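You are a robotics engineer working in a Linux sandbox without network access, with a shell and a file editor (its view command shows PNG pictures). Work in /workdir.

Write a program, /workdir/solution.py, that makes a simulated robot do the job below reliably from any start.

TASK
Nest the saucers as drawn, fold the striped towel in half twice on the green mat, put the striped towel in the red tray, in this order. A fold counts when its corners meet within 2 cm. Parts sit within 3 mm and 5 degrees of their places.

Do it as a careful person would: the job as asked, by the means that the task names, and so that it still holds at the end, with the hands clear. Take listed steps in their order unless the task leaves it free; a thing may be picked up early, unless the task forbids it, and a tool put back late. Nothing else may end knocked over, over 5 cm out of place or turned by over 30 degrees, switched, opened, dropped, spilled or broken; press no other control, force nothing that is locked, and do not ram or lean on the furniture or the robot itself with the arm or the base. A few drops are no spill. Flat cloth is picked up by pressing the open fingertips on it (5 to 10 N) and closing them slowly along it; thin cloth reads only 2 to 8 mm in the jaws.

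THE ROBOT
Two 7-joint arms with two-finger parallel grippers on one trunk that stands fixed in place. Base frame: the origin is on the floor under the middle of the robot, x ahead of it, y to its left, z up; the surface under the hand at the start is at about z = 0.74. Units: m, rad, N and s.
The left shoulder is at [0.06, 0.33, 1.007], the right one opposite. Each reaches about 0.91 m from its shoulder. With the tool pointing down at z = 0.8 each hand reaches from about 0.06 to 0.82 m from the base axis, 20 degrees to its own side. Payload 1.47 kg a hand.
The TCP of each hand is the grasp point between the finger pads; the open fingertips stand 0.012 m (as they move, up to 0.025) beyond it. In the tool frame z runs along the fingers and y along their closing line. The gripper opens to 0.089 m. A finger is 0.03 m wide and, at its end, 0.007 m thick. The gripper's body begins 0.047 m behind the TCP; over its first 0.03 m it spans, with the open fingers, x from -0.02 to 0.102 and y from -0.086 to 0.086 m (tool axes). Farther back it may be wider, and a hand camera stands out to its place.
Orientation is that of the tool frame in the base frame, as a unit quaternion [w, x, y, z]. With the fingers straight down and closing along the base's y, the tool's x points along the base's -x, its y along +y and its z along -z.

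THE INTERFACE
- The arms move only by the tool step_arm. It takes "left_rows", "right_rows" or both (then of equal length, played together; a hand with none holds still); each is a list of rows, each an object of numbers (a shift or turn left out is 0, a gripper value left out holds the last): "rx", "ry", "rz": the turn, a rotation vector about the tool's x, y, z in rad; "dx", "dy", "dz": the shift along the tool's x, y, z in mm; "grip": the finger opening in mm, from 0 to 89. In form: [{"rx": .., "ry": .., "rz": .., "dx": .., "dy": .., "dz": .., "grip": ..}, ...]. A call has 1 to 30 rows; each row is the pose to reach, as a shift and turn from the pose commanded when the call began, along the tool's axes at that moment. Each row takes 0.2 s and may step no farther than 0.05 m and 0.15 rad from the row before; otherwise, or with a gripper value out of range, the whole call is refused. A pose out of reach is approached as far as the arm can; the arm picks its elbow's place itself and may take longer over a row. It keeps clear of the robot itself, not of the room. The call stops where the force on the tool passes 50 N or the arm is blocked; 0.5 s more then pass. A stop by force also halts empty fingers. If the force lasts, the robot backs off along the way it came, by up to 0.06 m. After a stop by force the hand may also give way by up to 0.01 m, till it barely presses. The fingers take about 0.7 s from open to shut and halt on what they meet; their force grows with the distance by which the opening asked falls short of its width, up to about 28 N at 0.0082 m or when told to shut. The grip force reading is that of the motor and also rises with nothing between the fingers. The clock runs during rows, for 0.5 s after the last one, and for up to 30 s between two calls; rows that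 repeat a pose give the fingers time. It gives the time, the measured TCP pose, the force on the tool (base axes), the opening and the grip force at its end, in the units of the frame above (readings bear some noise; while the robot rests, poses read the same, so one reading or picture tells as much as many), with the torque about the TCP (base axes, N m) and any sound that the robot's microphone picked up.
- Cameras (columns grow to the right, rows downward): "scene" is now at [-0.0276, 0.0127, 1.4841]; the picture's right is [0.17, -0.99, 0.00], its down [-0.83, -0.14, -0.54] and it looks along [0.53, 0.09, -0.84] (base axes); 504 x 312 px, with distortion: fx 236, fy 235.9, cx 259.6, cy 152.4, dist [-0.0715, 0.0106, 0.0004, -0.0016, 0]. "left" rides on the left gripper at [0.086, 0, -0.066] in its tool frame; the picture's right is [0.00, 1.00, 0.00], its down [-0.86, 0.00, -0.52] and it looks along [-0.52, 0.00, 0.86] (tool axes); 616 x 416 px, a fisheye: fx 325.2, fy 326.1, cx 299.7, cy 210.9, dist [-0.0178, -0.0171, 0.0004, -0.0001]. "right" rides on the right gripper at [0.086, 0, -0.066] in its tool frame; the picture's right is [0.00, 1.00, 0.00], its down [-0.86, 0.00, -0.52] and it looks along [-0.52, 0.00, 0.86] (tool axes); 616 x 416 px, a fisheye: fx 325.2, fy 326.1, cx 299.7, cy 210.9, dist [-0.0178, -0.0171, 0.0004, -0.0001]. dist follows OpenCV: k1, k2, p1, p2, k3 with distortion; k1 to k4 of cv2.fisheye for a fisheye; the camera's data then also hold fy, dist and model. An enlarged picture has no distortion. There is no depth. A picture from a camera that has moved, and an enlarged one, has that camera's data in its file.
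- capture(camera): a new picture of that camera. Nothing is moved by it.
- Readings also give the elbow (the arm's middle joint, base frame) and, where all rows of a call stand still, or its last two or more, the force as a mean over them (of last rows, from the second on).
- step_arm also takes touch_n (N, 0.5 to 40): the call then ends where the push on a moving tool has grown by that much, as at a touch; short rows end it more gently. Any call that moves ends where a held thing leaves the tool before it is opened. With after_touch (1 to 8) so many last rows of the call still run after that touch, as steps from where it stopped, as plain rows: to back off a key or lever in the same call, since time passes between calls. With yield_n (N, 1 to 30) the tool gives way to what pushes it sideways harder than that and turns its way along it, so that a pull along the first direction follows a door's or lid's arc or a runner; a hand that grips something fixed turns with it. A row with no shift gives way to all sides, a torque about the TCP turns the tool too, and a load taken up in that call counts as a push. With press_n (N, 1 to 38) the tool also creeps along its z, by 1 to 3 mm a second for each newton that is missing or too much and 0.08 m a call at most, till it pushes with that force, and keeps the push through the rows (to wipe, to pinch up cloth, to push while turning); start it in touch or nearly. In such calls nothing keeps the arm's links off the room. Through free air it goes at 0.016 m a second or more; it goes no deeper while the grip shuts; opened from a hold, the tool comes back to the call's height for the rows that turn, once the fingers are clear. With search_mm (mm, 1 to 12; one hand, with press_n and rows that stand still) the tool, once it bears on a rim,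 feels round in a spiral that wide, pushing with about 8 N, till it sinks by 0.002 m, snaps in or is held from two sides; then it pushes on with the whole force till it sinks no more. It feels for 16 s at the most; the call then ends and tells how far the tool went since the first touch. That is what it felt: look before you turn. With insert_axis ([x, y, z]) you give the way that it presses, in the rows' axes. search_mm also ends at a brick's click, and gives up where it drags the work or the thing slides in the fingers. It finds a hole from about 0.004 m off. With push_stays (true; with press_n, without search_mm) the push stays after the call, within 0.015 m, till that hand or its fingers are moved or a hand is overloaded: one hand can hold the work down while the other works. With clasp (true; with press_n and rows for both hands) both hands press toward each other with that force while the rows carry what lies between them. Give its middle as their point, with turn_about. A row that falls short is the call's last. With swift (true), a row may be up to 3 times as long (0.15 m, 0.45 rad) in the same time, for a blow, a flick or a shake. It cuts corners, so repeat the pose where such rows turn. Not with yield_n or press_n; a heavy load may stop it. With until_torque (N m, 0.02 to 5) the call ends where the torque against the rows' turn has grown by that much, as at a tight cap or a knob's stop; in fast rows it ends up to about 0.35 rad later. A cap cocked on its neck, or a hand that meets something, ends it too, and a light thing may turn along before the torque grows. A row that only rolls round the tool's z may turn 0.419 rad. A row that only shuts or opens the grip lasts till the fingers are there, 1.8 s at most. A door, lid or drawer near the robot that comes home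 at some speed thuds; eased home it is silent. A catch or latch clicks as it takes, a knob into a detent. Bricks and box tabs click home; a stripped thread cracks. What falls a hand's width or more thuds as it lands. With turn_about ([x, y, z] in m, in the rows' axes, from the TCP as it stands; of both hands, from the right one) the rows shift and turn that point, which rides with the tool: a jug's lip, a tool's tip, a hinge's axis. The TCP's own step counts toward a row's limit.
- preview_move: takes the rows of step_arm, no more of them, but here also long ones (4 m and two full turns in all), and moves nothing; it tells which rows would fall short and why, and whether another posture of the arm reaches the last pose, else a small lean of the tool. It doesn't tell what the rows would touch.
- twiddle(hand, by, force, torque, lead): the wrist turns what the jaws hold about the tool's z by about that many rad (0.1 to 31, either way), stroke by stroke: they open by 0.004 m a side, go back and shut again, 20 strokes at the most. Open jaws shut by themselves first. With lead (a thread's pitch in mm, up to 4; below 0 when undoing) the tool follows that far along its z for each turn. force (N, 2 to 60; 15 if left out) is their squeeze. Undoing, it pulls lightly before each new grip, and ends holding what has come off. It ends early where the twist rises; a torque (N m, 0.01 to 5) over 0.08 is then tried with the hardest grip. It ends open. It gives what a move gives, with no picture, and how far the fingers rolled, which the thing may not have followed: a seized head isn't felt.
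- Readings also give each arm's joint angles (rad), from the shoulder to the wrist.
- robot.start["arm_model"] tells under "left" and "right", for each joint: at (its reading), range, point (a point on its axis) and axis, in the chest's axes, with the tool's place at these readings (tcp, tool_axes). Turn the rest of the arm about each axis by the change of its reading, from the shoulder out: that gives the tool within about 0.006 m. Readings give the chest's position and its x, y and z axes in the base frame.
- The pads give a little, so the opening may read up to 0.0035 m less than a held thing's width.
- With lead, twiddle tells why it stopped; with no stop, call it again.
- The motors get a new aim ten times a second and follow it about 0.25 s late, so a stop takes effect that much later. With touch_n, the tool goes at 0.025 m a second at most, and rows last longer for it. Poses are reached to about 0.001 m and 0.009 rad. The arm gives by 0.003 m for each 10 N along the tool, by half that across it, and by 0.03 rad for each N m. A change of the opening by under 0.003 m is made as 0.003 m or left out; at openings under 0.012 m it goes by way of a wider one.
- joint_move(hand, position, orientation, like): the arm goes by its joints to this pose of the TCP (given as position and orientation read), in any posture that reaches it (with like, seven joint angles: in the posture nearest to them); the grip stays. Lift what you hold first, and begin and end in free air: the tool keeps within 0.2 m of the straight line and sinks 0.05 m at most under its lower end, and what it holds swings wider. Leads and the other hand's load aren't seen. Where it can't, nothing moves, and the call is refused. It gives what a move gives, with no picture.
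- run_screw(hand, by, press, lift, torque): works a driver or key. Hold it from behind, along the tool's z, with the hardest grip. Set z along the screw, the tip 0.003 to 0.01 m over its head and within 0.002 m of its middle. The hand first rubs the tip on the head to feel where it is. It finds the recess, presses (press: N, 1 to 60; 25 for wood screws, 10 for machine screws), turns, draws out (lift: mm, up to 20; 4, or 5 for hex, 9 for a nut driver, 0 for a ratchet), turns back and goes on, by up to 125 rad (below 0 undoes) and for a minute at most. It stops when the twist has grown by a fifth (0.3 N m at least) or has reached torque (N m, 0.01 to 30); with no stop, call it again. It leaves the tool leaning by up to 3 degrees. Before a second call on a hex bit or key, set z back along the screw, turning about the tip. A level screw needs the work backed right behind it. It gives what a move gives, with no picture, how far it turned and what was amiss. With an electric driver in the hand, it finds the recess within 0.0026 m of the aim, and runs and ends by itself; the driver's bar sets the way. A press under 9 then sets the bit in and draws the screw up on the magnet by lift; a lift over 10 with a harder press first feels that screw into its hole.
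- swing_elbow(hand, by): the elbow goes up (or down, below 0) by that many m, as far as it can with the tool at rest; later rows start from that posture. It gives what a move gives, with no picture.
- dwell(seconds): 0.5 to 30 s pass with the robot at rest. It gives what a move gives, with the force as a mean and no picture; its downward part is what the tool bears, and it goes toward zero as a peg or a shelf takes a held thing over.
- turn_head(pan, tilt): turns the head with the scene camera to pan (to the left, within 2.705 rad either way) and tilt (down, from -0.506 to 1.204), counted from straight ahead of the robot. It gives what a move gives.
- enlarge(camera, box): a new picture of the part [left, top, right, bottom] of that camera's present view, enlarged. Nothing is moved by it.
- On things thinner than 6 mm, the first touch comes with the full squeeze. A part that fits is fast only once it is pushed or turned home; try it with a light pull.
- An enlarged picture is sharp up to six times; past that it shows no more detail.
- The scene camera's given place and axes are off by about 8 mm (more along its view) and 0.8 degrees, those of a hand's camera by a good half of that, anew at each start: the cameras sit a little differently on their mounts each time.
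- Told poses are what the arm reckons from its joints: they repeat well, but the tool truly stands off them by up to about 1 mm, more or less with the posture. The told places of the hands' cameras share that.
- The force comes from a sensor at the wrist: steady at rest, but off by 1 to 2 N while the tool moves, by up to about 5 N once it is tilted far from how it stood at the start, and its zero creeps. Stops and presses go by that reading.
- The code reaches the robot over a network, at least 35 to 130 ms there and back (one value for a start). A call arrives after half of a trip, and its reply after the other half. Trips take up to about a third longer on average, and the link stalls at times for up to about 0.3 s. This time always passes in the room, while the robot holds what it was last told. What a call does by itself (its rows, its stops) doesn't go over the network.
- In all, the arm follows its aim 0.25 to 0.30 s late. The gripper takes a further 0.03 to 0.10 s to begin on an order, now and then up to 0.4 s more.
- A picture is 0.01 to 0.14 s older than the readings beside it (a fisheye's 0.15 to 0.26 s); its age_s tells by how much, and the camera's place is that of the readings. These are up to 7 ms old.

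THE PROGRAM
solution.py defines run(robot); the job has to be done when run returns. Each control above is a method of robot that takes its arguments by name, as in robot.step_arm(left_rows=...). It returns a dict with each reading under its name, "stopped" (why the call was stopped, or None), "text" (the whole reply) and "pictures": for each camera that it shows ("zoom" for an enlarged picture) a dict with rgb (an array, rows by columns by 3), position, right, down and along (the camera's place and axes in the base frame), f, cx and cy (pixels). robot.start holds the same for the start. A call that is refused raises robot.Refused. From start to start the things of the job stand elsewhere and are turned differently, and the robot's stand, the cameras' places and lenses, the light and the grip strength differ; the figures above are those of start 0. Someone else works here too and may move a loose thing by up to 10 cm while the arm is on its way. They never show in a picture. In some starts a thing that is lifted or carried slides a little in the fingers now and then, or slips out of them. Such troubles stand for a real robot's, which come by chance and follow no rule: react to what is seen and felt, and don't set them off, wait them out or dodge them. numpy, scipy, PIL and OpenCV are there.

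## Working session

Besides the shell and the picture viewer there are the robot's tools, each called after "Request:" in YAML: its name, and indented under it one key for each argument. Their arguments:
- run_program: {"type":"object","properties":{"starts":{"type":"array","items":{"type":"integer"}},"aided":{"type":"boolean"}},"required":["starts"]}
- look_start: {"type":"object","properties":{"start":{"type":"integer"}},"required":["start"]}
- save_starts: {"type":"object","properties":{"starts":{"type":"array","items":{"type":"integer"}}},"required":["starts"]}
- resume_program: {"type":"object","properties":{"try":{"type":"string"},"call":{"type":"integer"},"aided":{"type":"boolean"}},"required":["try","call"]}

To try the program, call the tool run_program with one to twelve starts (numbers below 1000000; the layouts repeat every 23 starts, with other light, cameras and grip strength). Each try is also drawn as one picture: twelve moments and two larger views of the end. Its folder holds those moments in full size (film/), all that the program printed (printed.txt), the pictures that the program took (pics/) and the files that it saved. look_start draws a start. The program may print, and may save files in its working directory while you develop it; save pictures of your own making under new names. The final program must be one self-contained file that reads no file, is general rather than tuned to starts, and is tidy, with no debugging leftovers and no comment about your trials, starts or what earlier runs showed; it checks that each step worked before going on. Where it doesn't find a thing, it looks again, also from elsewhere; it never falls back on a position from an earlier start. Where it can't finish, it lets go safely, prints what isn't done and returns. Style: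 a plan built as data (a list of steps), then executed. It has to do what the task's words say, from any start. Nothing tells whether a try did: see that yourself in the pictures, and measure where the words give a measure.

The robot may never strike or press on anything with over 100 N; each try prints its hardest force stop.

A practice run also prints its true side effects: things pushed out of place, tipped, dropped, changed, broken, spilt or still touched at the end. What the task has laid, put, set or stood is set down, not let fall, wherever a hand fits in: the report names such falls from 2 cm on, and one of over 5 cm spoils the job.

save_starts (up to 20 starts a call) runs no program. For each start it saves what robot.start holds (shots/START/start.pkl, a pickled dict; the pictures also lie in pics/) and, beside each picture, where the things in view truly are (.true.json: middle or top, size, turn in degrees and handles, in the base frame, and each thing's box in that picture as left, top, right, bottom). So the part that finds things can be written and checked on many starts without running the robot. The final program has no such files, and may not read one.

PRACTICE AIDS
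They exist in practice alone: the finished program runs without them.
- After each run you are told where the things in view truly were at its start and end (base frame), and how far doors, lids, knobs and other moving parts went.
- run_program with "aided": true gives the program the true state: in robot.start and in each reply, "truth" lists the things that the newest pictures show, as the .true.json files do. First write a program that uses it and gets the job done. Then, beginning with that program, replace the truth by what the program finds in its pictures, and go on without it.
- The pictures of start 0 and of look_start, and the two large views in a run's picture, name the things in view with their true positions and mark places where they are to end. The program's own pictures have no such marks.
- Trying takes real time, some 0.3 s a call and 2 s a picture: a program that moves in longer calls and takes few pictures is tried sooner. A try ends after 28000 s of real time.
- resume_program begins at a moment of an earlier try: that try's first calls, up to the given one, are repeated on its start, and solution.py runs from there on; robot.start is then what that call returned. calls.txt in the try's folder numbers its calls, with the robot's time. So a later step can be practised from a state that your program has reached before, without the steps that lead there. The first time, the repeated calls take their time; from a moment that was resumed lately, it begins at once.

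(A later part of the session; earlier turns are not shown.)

View /workdir/v_a.png

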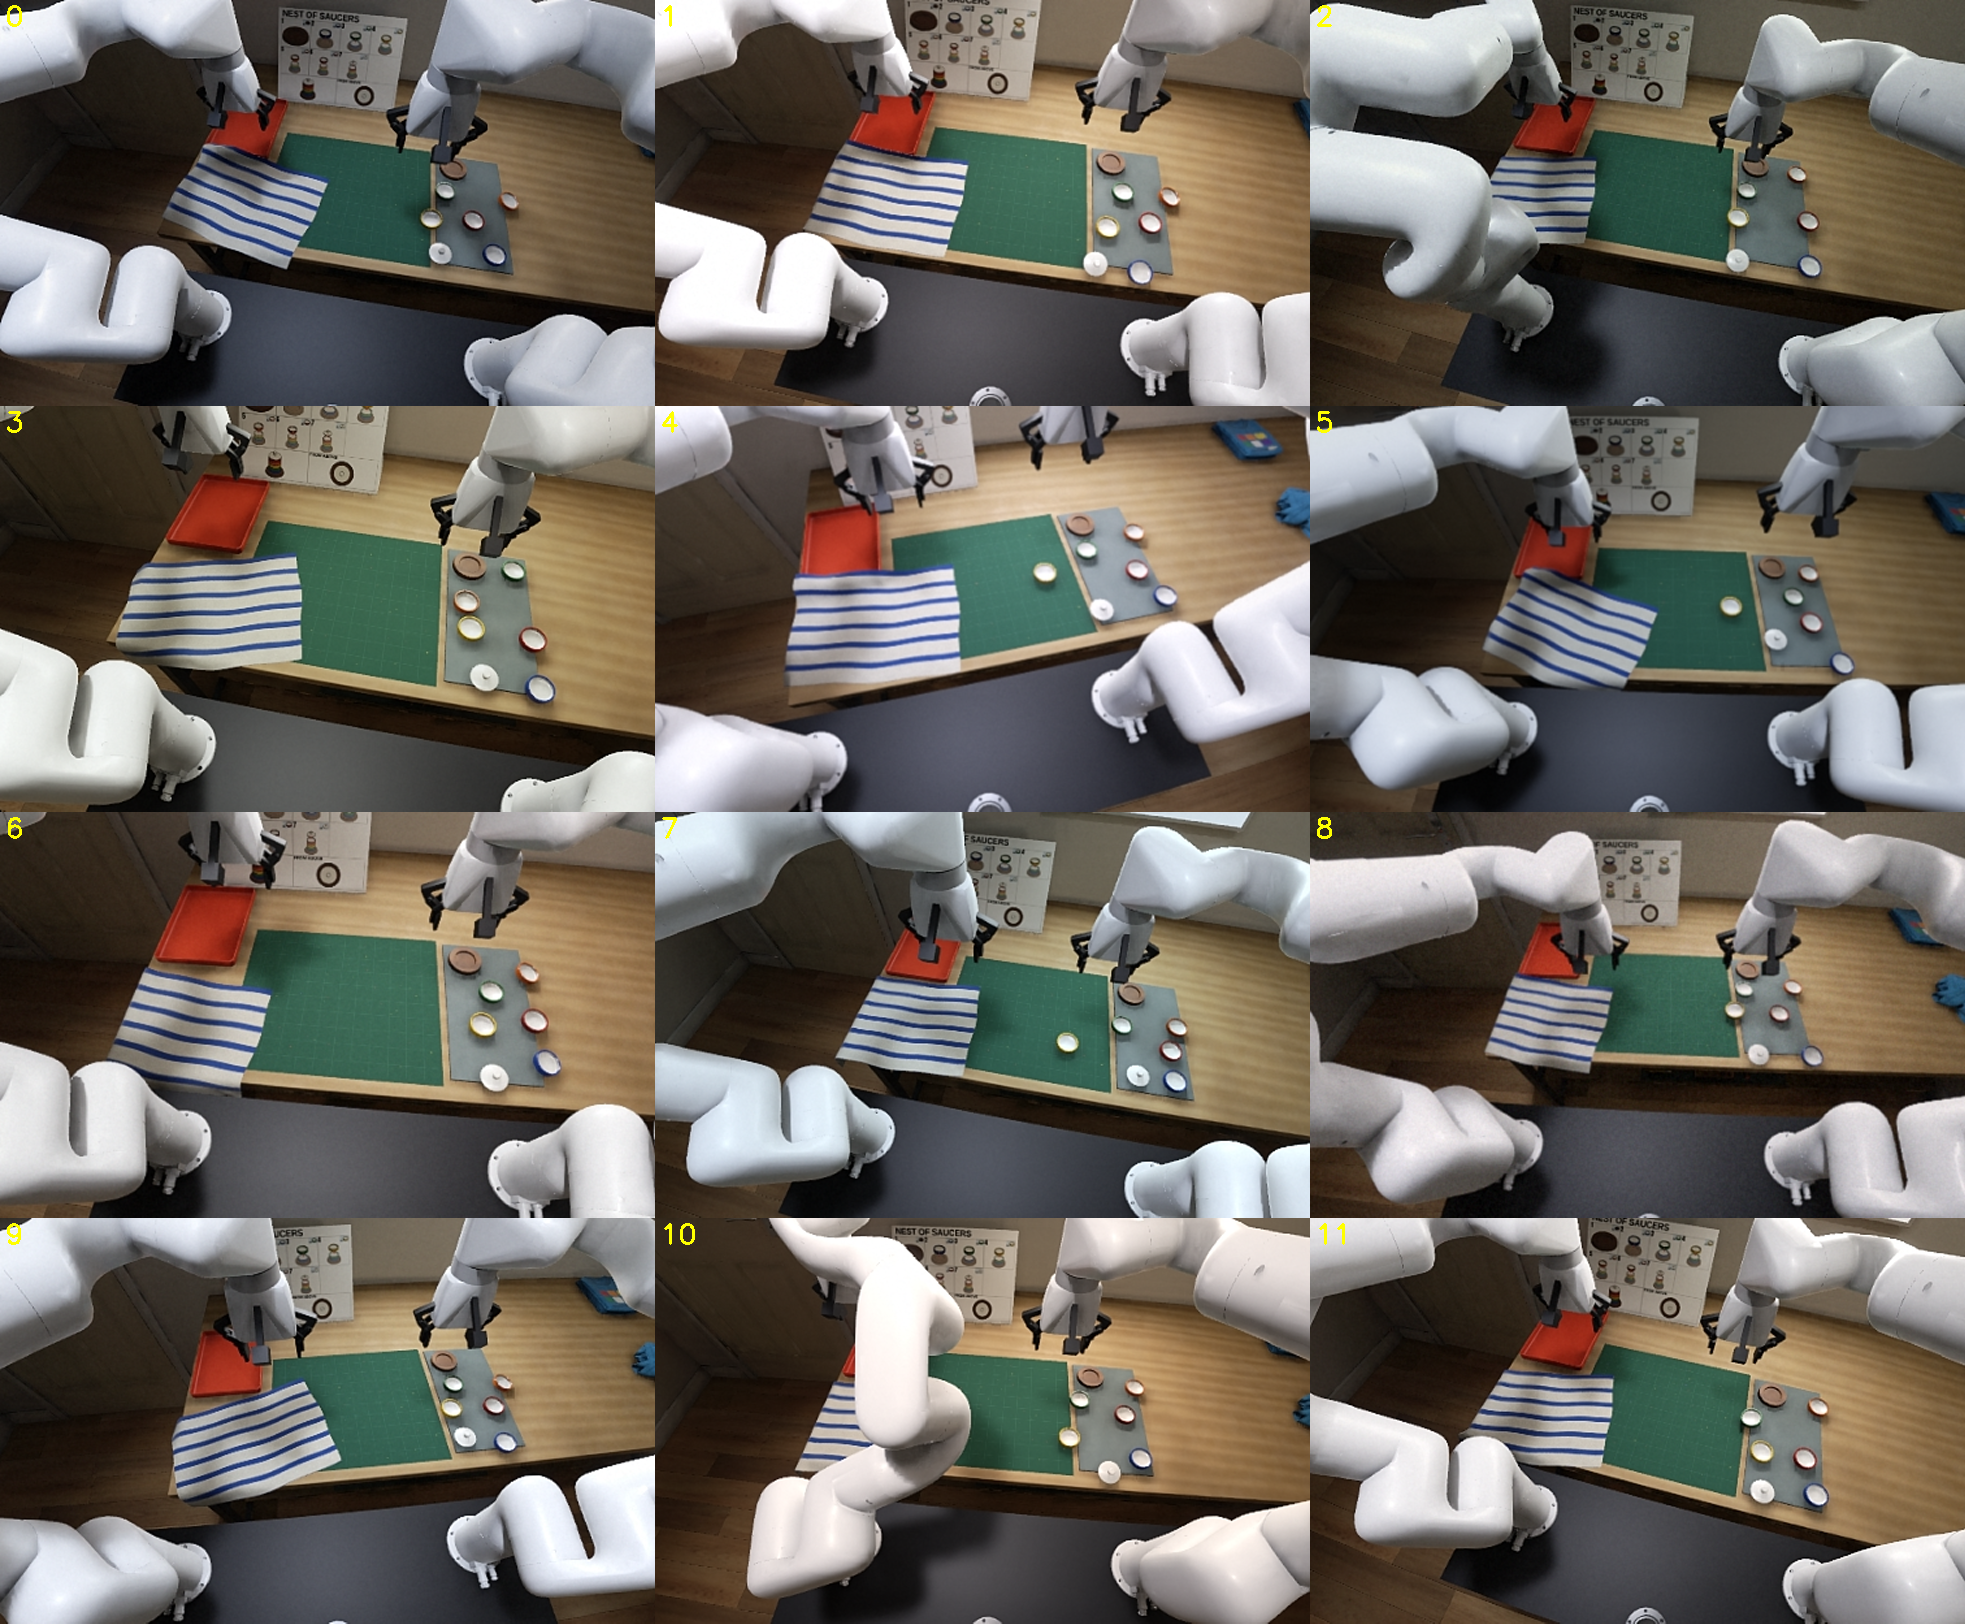

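View /workdir/v_b.png

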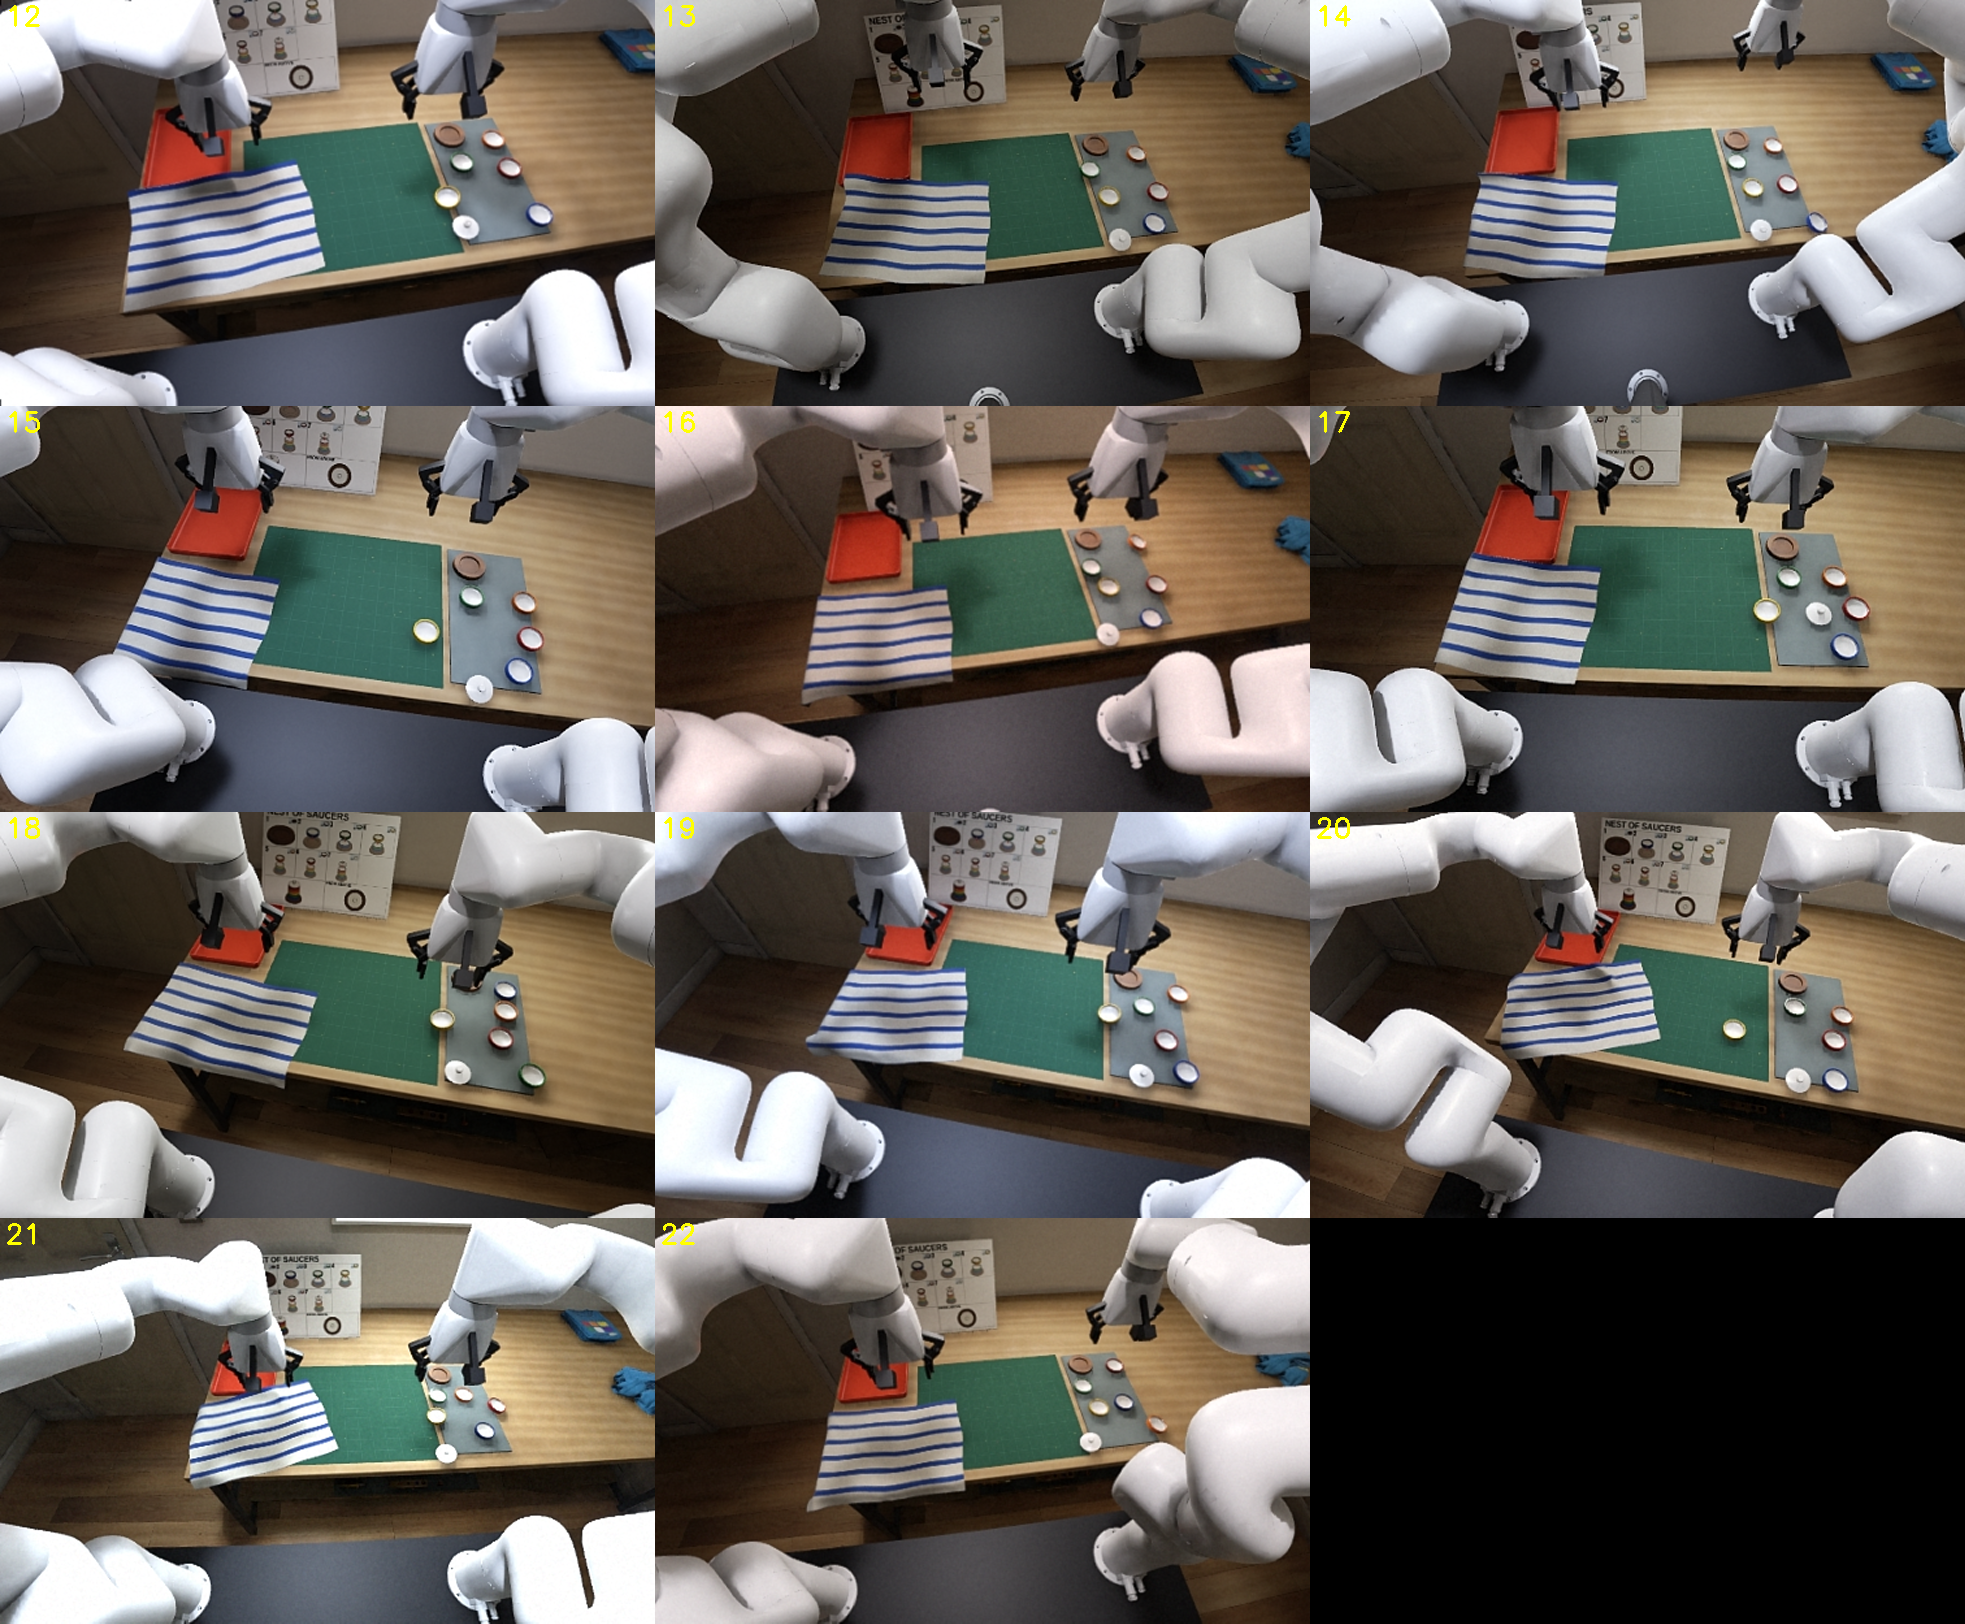

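```bash
cd /workdir; cat > solution.py <<'E'
import numpy as np, cv2, pickle
from scipy.spatial.transform import Rotation as Rot
def Rq(q): return Rot.from_quat([q[1],q[2],q[3],q[0]]).as_matrix()
def down(yaw=0,pitch=0):
    return Rot.from_euler('z',yaw).as_matrix()@Rot.from_euler('y',pitch).as_matrix()@np.diag([-1.,1,-1])
def run(robot):
    st=robot.start
    cmd={h:(np.array(st[h+'_position']),Rq(st[h+'_orientation'])) for h in ('left','right')}
    def go(h,p,R,**k):
        p0,R0=cmd[h]; p=np.array(p,float)
        d=R0.T@(p-p0); rv=Rot.from_matrix(R0.T@R).as_rotvec()
        n=int(max(np.linalg.norm(d)/0.04,np.linalg.norm(rv)/0.12))+1
        rows=[dict(zip(('dx','dy','dz','rx','ry','rz'),map(float,np.r_[d*1000,rv]*(i+1)/n))) for i in range(n)]
        r=robot.step_arm(**{h+'_rows':rows},**k); cmd[h]=(p,R)
        print(r['text'], list(r['pictures']), list(r))
        return r
    T={t['name']:t for t in st['truth']}
    print(T)
    mx,my,_=T['green mat']['top']
    go('left',[0.3,0.6,1.1],down(0))
    go('right',[0.3,-0.6,1.1],down(0))
    r=robot.turn_head(pan=0.15,tilt=0.8); print(r['text'],list(r['pictures']))
    r=robot.capture(camera='scene'); print(r['text'])
    r=robot.enlarge(camera='scene',box=[200,40,330,160]); print(r['text']); print({k:v for k,v in r['pictures']['zoom'].items() if k!='rgb'}, r['pictures']['zoom']['rgb'].shape)
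    go('left',[mx+0.2,my+0.15,0.95],down(0,-0.6))
    robot.capture(camera='left')
    r=robot.enlarge(camera='left',box=[150,50,450,350]); print(r['text']); print({k:v for k,v in r['pictures']['zoom'].items() if k!='rgb'}, r['pictures']['zoom']['rgb'].shape)
    s=T['saucer stand']['centre']
    go('right',[s[0],s[1],0.85],down(0))
    robot.capture(camera='right')
    s=T['saucer lid']['centre']
    go('right',[s[0],s[1],0.85],down(0))
    robot.capture(camera='right')
    s=T['red mixing saucer']['centre']
    go('right',[s[0],s[1],0.83],down(0))
    robot.capture(camera='right')
    go('right',[s[0]-0.1,s[1],0.83],down(0,-0.5))
    robot.capture(camera='right')
E
```

```text
(no output)
```

Request:
run_program:
  starts: [0]
  aided: true

```text
start 0: the program ran to its end; ended at 24 s after 16 calls; force stops 0; side effects: none; picture: runs/003_start0/film.png
truly, at the start (base frame, m): blue mixing saucer middle [0.33, -0.353, 0.755], turned -90.0 degrees; green mixing saucer middle [0.511, -0.228, 0.755], turned 159.0 degrees; yellow mixing saucer middle [0.411, -0.187, 0.752], turned 33.0 degrees; orange mixing saucer middle [0.51, -0.415, 0.753], turned 113.0 degrees; red mixing saucer middle [0.425, -0.304, 0.755], turned 93.0 degrees; saucer lid middle [0.313, -0.211, 0.76], turned 103.0 degrees; striped towel middle [0.398, 0.346, 0.742], its own corners [[0.582, 0.52, 0.745], [0.302, 0.575, 0.715], [0.216, 0.176, 0.722], [0.503, 0.114, 0.744]], 100% lying open; green mat top [0.475, 0.05, 0.74], turned -90.0 degrees; linen tray top [0.675, 0.425, 0.744], turned -90.0 degrees; red tray middle [0.675, 0.425, 0.752], turned -90.0 degrees; saucer board middle [0.475, -0.305, 0.743], turned -90.0 degrees; saucer stand middle [0.605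, -0.257, 0.753], turned -90.0 degrees
truly, at the end (base frame, m): blue mixing saucer middle [0.33, -0.353, 0.755], turned -90.0 degrees; green mixing saucer middle [0.511, -0.228, 0.755], turned 159.0 degrees; yellow mixing saucer middle [0.411, -0.187, 0.752], turned 33.0 degrees; orange mixing saucer middle [0.51, -0.415, 0.753], turned 113.0 degrees; red mixing saucer middle [0.425, -0.304, 0.755], turned 93.0 degrees; saucer lid middle [0.313, -0.211, 0.76], turned 103.0 degrees; striped towel middle [0.398, 0.346, 0.742], its own corners [[0.582, 0.52, 0.745], [0.302, 0.575, 0.715], [0.216, 0.176, 0.722], [0.503, 0.114, 0.744]], 100% lying open; green mat top [0.475, 0.05, 0.74], turned -90.0 degrees; linen tray top [0.675, 0.425, 0.744], turned -90.0 degrees; saucer board middle [0.475, -0.305, 0.743], turned -90.0 degrees; saucer leaflet middle [0.926, 0.156, 0.873], turned -89.0 degrees; saucer stand middle [0.605, -0.257, 0.753], turned -90.0 degrees; red tray middle [0.675, 0.425, 0.752], turned -90.0 degrees
1.524, 1.929, -1.651, 1.138, -2.025]
left_elbow: [0.2539, 0.5111, 1.1412]
right_position: [0.4253, -0.3034, 0.8307]
right_orientation: [0.001, 0.0, 1.0, 0.0]
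right_ft_force: [-0.1, 0.0, 0.0]
right_torque: [0.0, 0.0, 0.01]
right_opening: 0.0887
right_finger_force: 0.0
right_joint angles: [1.623, -1.288, -1.407, 2.48, -1.271, 1.447, -2.175]
right_elbow: [0.1262, -0.6061, 1.0968]
right joints allow a turn about the tool's z of: [5.934, -0.873]
chest position: [0.0, 0.0001, 1.0068]
chest axes: [[1.0, 0.0, 0.0], [0.0, 1.0, 0.0], [0.0, 0.0, 1.0]]
head pan, tilt: [0.152, 0.799] [] ['stopped', 'text', 'time', 'left_position', 'left_orientation', 'left_ft_force', 'left_torque', 'left_opening', 'left_finger_force', 'left_joint angles', 'left_elbow', 'right_position', 'right_orientation', 'right_ft_force', 'right_torque', 'right_opening', 'right_finger_force', 'right_joint angles', 'right_elbow', "right joints allow a turn about the tool's z of", 'chest position', 'chest axes', 'head pan, tilt', 'truth', 'pictures']
time: 24.1
left_position: [0.6751, 0.2004, 0.9496]
left_orientation: [0.296, -0.001, 0.955, -0.001]
left_ft_force: [0.8, -0.8, 0.4]
left_torque: [0.1, 0.12, 0.06]
left_opening: 0.0887
left_finger_force: 0.1
left_joint angles: [2.192, -1.103, -1.524, 1.929, -1.651, 1.138, -2.025]
left_elbow: [0.2539, 0.5111, 1.1412]
right_position: [0.3347, -0.3044, 0.8303]
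right_orientation: [0.226, 0.0, 0.974, 0.001]
right_ft_force: [0.3, -0.9, 1.0]
right_torque: [0.11, 0.11, 0.06]
right_opening: 0.0887
right_finger_force: 0.1
right_joint angles: [0.883, -1.503, -1.333, 3.154, -1.707, 1.223, -2.169]
right_elbow: [-0.086, -0.588, 1.0389]
right hand out of reach, approached as far as the arm can: row 5 (row 5: joint 4 at its end (1 is at the shoulder); short by 0.009 m and 0.052 rad)
right joints allow a turn about the tool's z of: [1.396, -0.873]
chest position: [0.0, 0.0001, 1.0068]
chest axes: [[1.0, 0.0, 0.0], [0.0, 1.0, 0.0], [0.0, 0.0, 1.0]]
head pan, tilt: [0.152, 0.799] [] ['stopped', 'text', 'time', 'left_position', 'left_orientation', 'left_ft_force', 'left_torque', 'left_opening', 'left_finger_force', 'left_joint angles', 'left_elbow', 'right_position', 'right_orientation', 'right_ft_force', 'right_torque', 'right_opening', 'right_finger_force', 'right_joint angles', 'right_elbow', 'right hand out of reach, approached as far as the arm can', "right joints allow a turn about the tool's z of", 'chest position', 'chest axes', 'head pan, tilt', 'truth', 'pictures']
```

```bash
cd /workdir; ls -R runs/003_start0 | head -70; cat runs/003_start0/calls.txt | cut -c1-200; grep -n -A3 -E "zoom|'f'" runs/003_start0/printed.txt | cut -c1-500 | head -30; cat runs/003_start0/pics/*zoom*.json
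```

```text
runs/003_start0:
calls.txt
film
film.png
pics
printed.txt
solution.py

runs/003_start0/film:
00_0s.png
01_0s.png
02_6s.png
03_6s.png
04_7s.png
05_7s.png
06_16s.png
07_16s.png
08_21s.png
09_21s.png
10_24s.png
11_24s.png

runs/003_start0/pics:
000_left.json
000_left.png
000_right.json
000_right.png
000_scene.json
000_scene.png
005_scene.json
005_scene.png
006_zoom.json
006_zoom.png
008_left.json
008_left.png
009_zoom.json
009_zoom.png
012_right.json
012_right.png
014_right.json
014_right.png
017_right.json
017_right.png
019_right.json
019_right.png
1 2.6 s step_arm
2 5.9 s step_arm
3 7.2 s turn_head
4 7.3 s capture
5 7.4 s enlarge
6 11.2 s step_arm
7 11.3 s capture
8 11.4 s enlarge
9 15.8 s step_arm
10 15.9 s capture
11 19.0 s step_arm
12 19.2 s capture
13 21.5 s step_arm
14 21.6 s capture
15 24.1 s step_arm
16 24.2 s capture
66:{'position': array([-0.015 ,  0.0133,  1.5004]), 'right': array([ 0.1511, -0.9885,  0.    ]), 'down': array([-0.7088, -0.1083, -0.697 ]), 'along': array([ 0.689 ,  0.1053, -0.7171]), 'f': 600.2, 'cx': 237.2, 'cy': 293.0, 'age_s': 0.046} (313, 504, 3)
67-time: 11.2
68-left_position: [0.6748, 0.1993, 0.9491]
69-left_orientation: [0.293, -0.001, 0.956, 0.0]
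--
89:{'position': array([0.5658, 0.2001, 0.955 ]), 'right': array([-0.0028,  1.    , -0.0034]), 'down': array([0.4144, 0.0042, 0.9101]), 'along': array([ 0.9101,  0.0011, -0.4144]), 'f': 553.8, 'cx': 307.1, 'cy': 334.3, 'age_s': 0.207} (616, 616, 3)
90-time: 15.8
91-left_position: [0.6749, 0.1996, 0.9496]
92-left_orientation: [0.296, -0.001, 0.955, -0.001]
{"position": [-0.015, 0.0133, 1.5004], "right": [0.1511, -0.9885, 0.0], "down": [-0.7088, -0.1083, -0.697], "along": [0.689, 0.1053, -0.7171], "f": 600.2, "cx": 237.2, "cy": 293.0, "age_s": 0.046}{"position": [0.5658, 0.2001, 0.955], "right": [-0.0028, 1.0, -0.0034], "down": [0.4144, 0.0042, 0.9101], "along": [0.9101, 0.0011, -0.4144], "f": 553.8, "cx": 307.1, "cy": 334.3, "age_s": 0.207}
```

View /workdir/runs/003_start0/film.png

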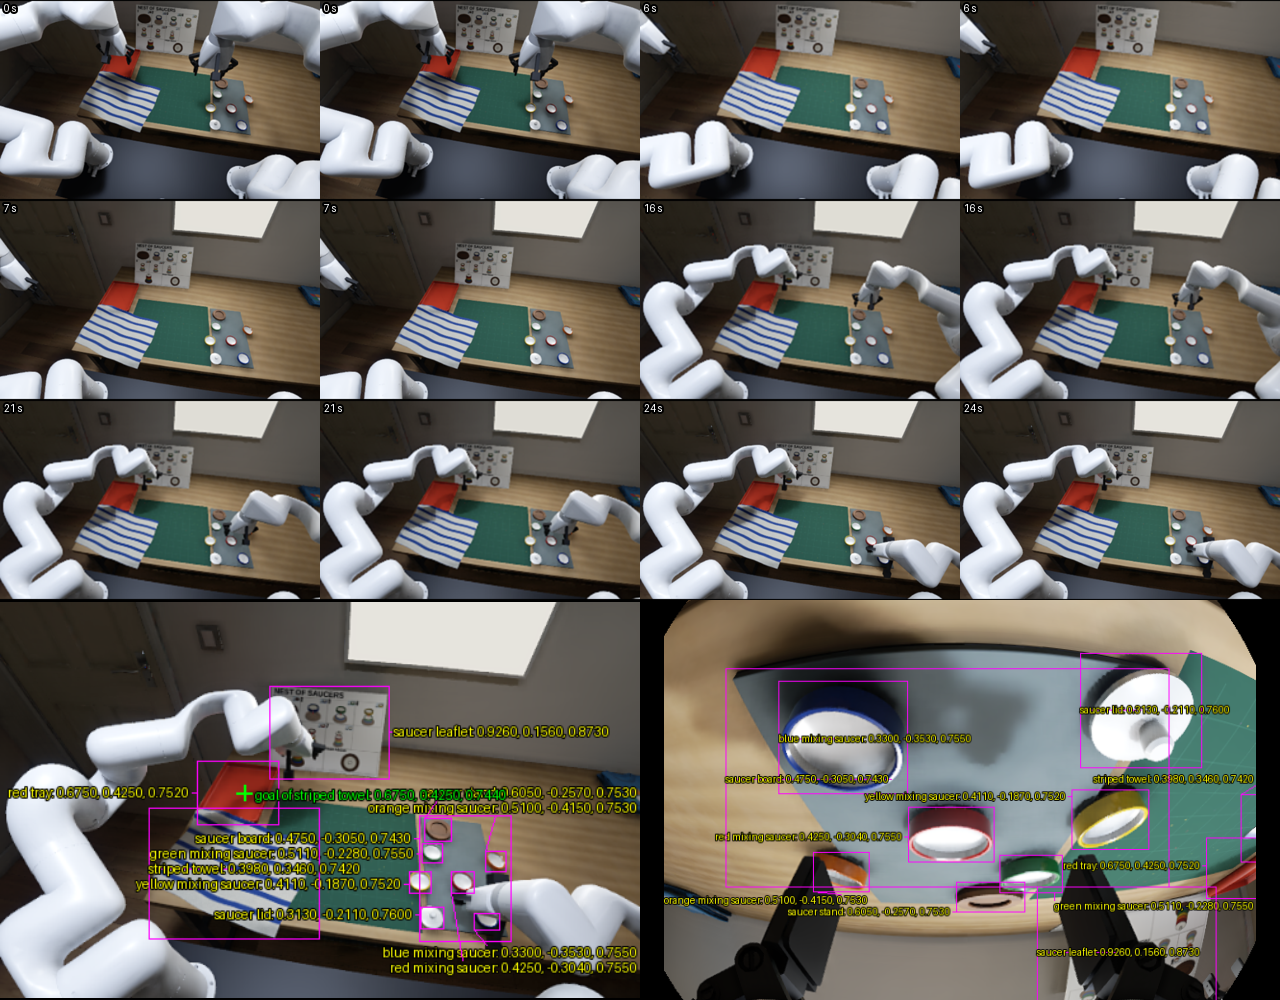

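```bash
cd /workdir; python3 - <<'E'
import cv2, numpy as np
d='runs/003_start0/pics/'
a=cv2.rotate(cv2.imread(d+'009_zoom.png'),cv2.ROTATE_180); b=cv2.imread(d+'006_zoom.png')
a=cv2.resize(a,None,fx=1.5,fy=1.5,interpolation=cv2.INTER_CUBIC)
b=cv2.resize(b,None,fx=2,fy=2,interpolation=cv2.INTER_CUBIC)
o=np.zeros((924,924+1008,3),np.uint8); o[:,:924]=a; o[:626,924:]=b
cv2.imwrite('v_a.png',o)
ims=[cv2.resize(cv2.imread(d+f'{n}_right.png'),None,fx=1.5,fy=1.5,interpolation=cv2.INTER_CUBIC) for n in ('012','014','017','019')]
cv2.imwrite('v_b.png',np.vstack([np.hstack(ims[:2]),np.hstack(ims[2:])]))
E
```

```text
(no output)
```

View /workdir/v_a.png

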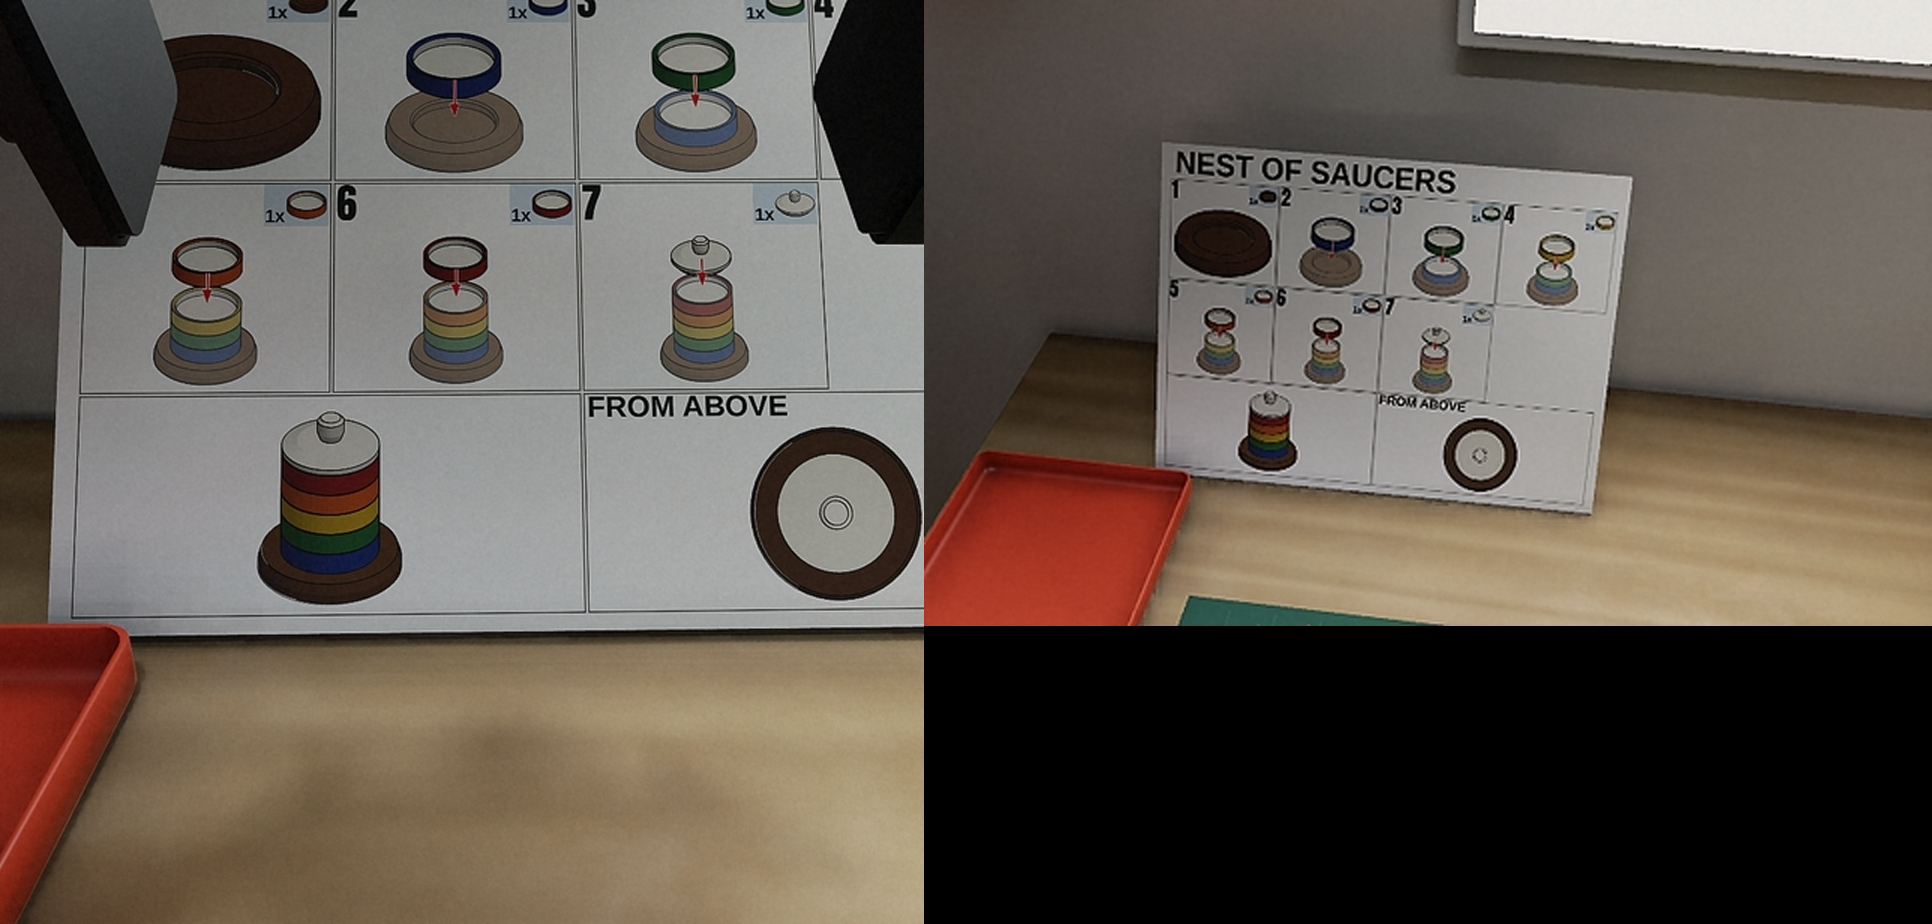

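View /workdir/v_b.png

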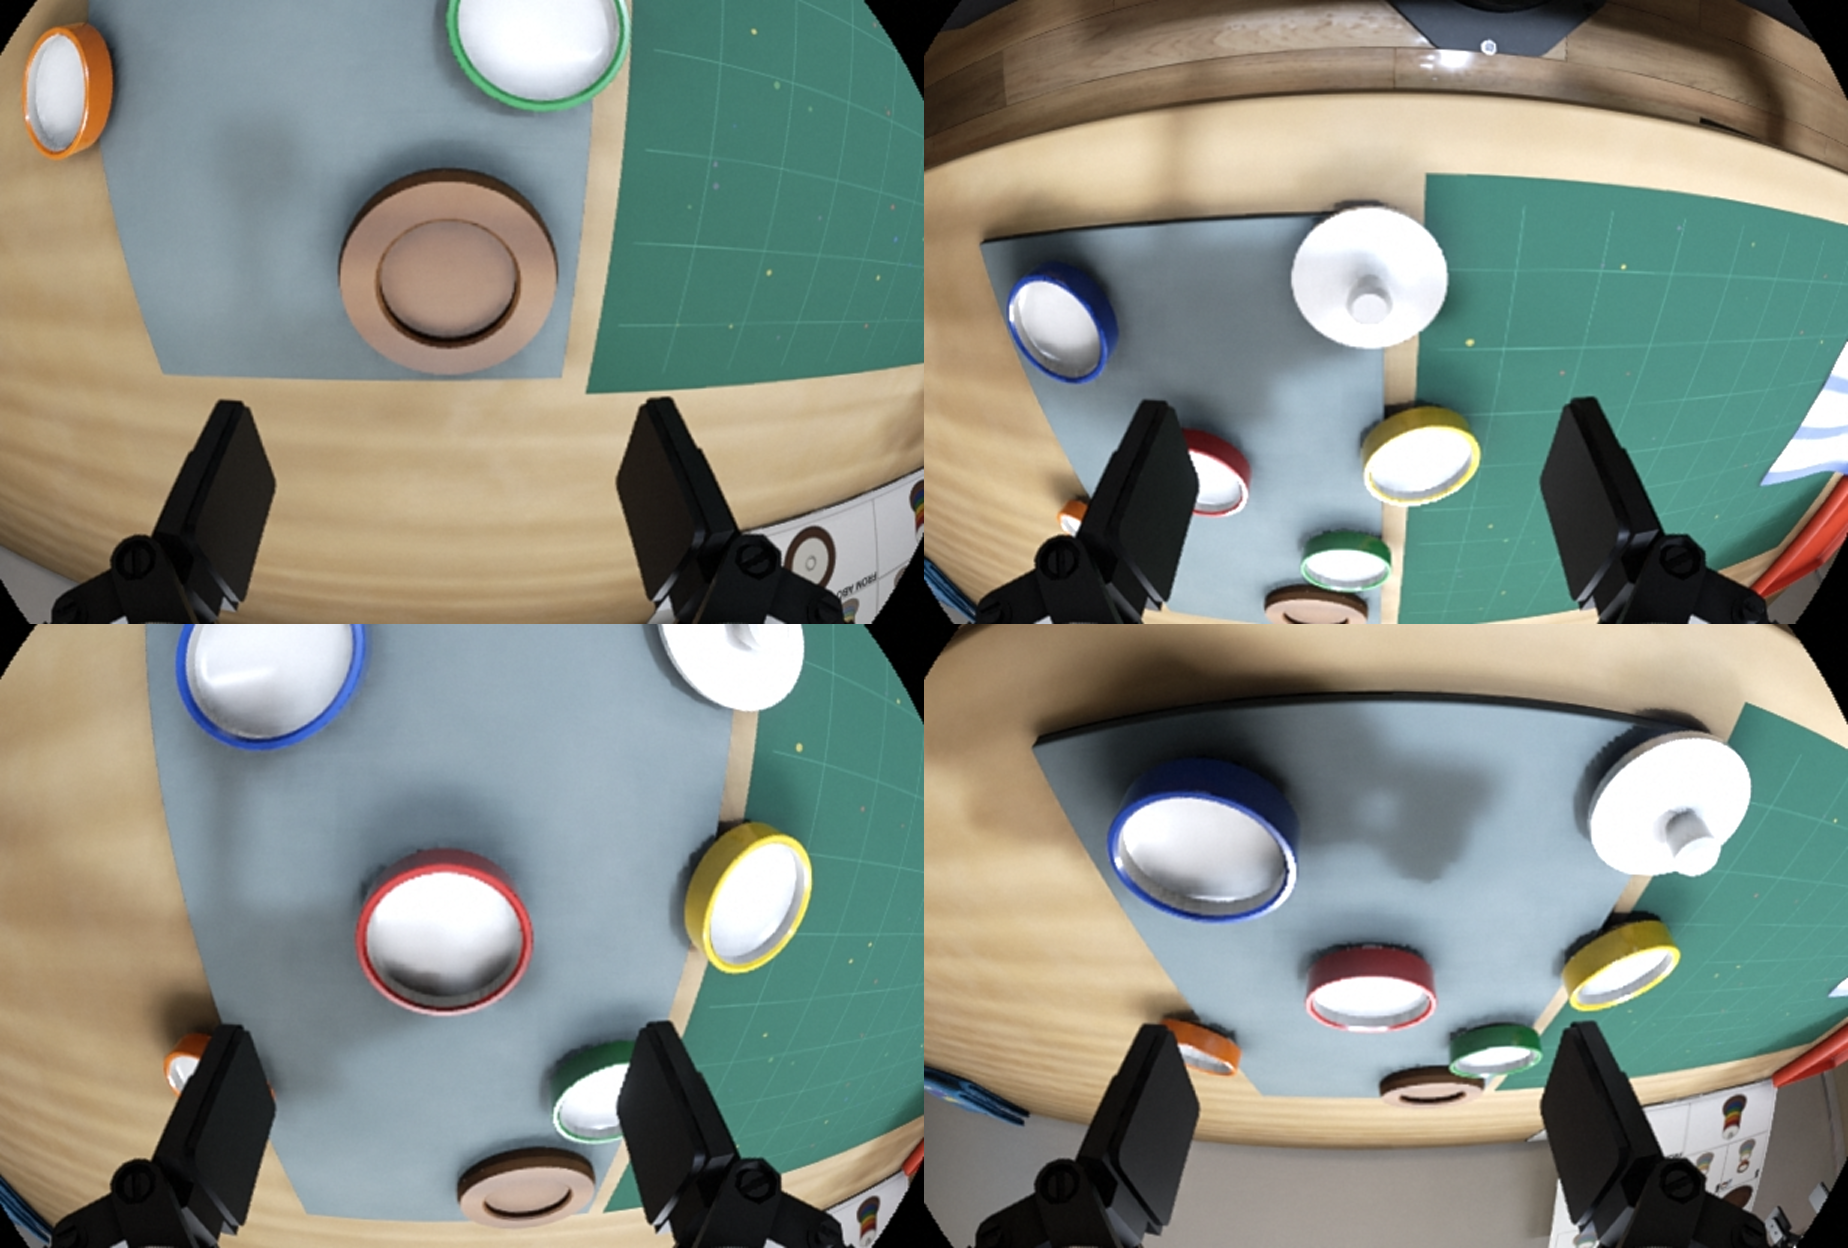

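```bash
mkdir -p /workdir/dev; cd /workdir; cat > dev/x0.py <<'E'
import numpy as np, cv2, pickle, time
from scipy.spatial.transform import Rotation as Rot
np.set_printoptions(precision=4,suppress=True,linewidth=200)
def Rq(q): return Rot.from_quat([q[1],q[2],q[3],q[0]]).as_matrix()
def down(yaw=0,lean=(0,0)):
    # lean: horizontal vector (rad) toward which the fingers point
    return Rot.from_rotvec([lean[1],-lean[0],0]).as_matrix()@Rot.from_euler('z',yaw).as_matrix()@np.diag([-1.,1,-1])
class X:
    def __init__(s,robot):
        s.r=robot; s.st=robot.start; s.T={}; s.upd(robot.start)
    def upd(s,r):
        if 'left_position' in r: s.st=r
        for t in r.get('truth',[]): s.T[t['name']]=t
        return r
    def pose(s,h): return np.array(s.st[h+'_position']),Rq(s.st[h+'_orientation'])
    def rows(s,h,pts,grips=None):
        p0,R0=s.pose(h); out=[]
        for i,(p,R) in enumerate(pts):
            d=R0.T@(np.array(p)-p0); rv=Rot.from_matrix(R0.T@R).as_rotvec()
            row=dict(zip(('dx','dy','dz','rx','ry','rz'),map(float,np.r_[d*1000,rv])))
            if grips is not None and grips[i] is not None: row['grip']=float(grips[i])
            out.append(row)
        return out
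    def go(s,step=0.04,grip=None,tag='',n=None,**k):
        G={h:k.pop(h) for h in ('left','right') if h in k}
        m=1
        for h,(p,R) in G.items():
            p0,R0=s.pose(h)
            if R is None: R=R0
            G[h]=(np.array(p,float),R)
            m=max(m,int(max(np.linalg.norm(p-p0)/step,Rot.from_matrix(R0.T@R).magnitude()/0.12))+1)
        n=n or min(m,30)
        a={}
        for h,(p,R) in G.items():
            p0,R0=s.pose(h); rv=Rot.from_matrix(R0.T@R).as_rotvec()
            a[h+'_rows']=s.rows(h,[(p0+(p-p0)*(i+1)/n,R0@Rot.from_rotvec(rv*(i+1)/n).as_matrix()) for i in range(n)],[grip]*n)
        return s.call(tag,**a,**k)
    def path(s,tag='',**k):
        a={h+'_rows':s.rows(h,k.pop(h)) for h in ('left','right') if h in k}
        return s.call(tag,**a,**k)
    def call(s,tag='',**k):
        r=s.upd(s.r.step_arm(**k))
        for h in ('left','right'):
            if h+'_rows' in k:
                print(f"{r['time']:.1f}",tag,h,r[h+'_position'],'F',r[h+'_ft_force'],'op',r[h+'_opening'],r[h+'_finger_force'],r['stopped'] or '')
        std=('time','left_','right_','chest','head pan','left joints allow','right joints allow')
        for l in r['text'].split('\n'):
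            if not l.startswith(std): print('    #',l[:260])
        return r
    def cap(s,c): return s.upd(s.r.capture(camera=c))['pictures'][c]
    def zoom(s,c,box): return s.upd(s.r.enlarge(camera=c,box=box))['pictures']['zoom']
    def towel(s,tag=''):
        t=s.T['striped towel']; print('TOWEL',tag,{k:v for k,v in t.items() if k not in('box','name','corners')}); return np.array(t['own_corners'])
E
cat > dev/e1.py <<'E'
def run(robot):
    x=X(robot); t0=time.time()
    mx,my,_=x.T['green mat']['top']
    x.go(right=([mx,my-0.12,0.80],down()),left=([0.35,0.45,1.0],down()))
    for g in (89,75,60,45,30,15,6,0):
        x.go(right=([mx,my-0.12,0.772],down()),grip=g,n=4)
        x.go(right=([mx,my-0.12,0.745],down()),step=0.002,touch_n=2,tag=f'touch {g}')
    x.go(right=([mx,my-0.12,0.85],down()),grip=50)
    c=x.towel()
    far,near=c[3],c[2]
    e=(far-near); e[2]=0; e/=np.linalg.norm(e); u=np.array([-e[1],e[0],0]); yaw=np.arctan2(e[1],e[0])
    p=far-0.03*e+0.035*u
    R=down(yaw)
    x.go(right=([p[0],p[1],0.80],R),grip=50)
    x.cap('right')
    x.go(right=([p[0],p[1],0.75],R),step=0.003,touch_n=3,tag='touch')
    x.call('press',right_rows=[{}]*4,press_n=7)
    x.cap('right')
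    x.call('close',right_rows=[{'grip':g} for g in np.linspace(46,0,12)]+[{}]*2,press_n=7)
    x.cap('right')
    x.go(right=([p[0],p[1],0.82],R),step=0.02,tag='lift')
    x.cap('right'); x.cap('scene'); x.towel()
    x.go(right=([p[0],p[1]-0.15,0.80],R),step=0.02,tag='drag')
    x.cap('right'); x.cap('scene'); x.towel()
    x.go(right=([p[0],p[1]-0.16,0.77],R),step=0.02,tag='down')
    x.call('open',right_rows=[{'grip':40}]*2)
    x.go(right=([p[0],p[1]-0.16,0.85],R),step=0.02,tag='up')
    x.cap('right'); x.cap('scene'); x.towel()
    print('real',time.time()-t0)
E
cat dev/x0.py dev/e1.py > solution.py
```

```text
(no output)
```

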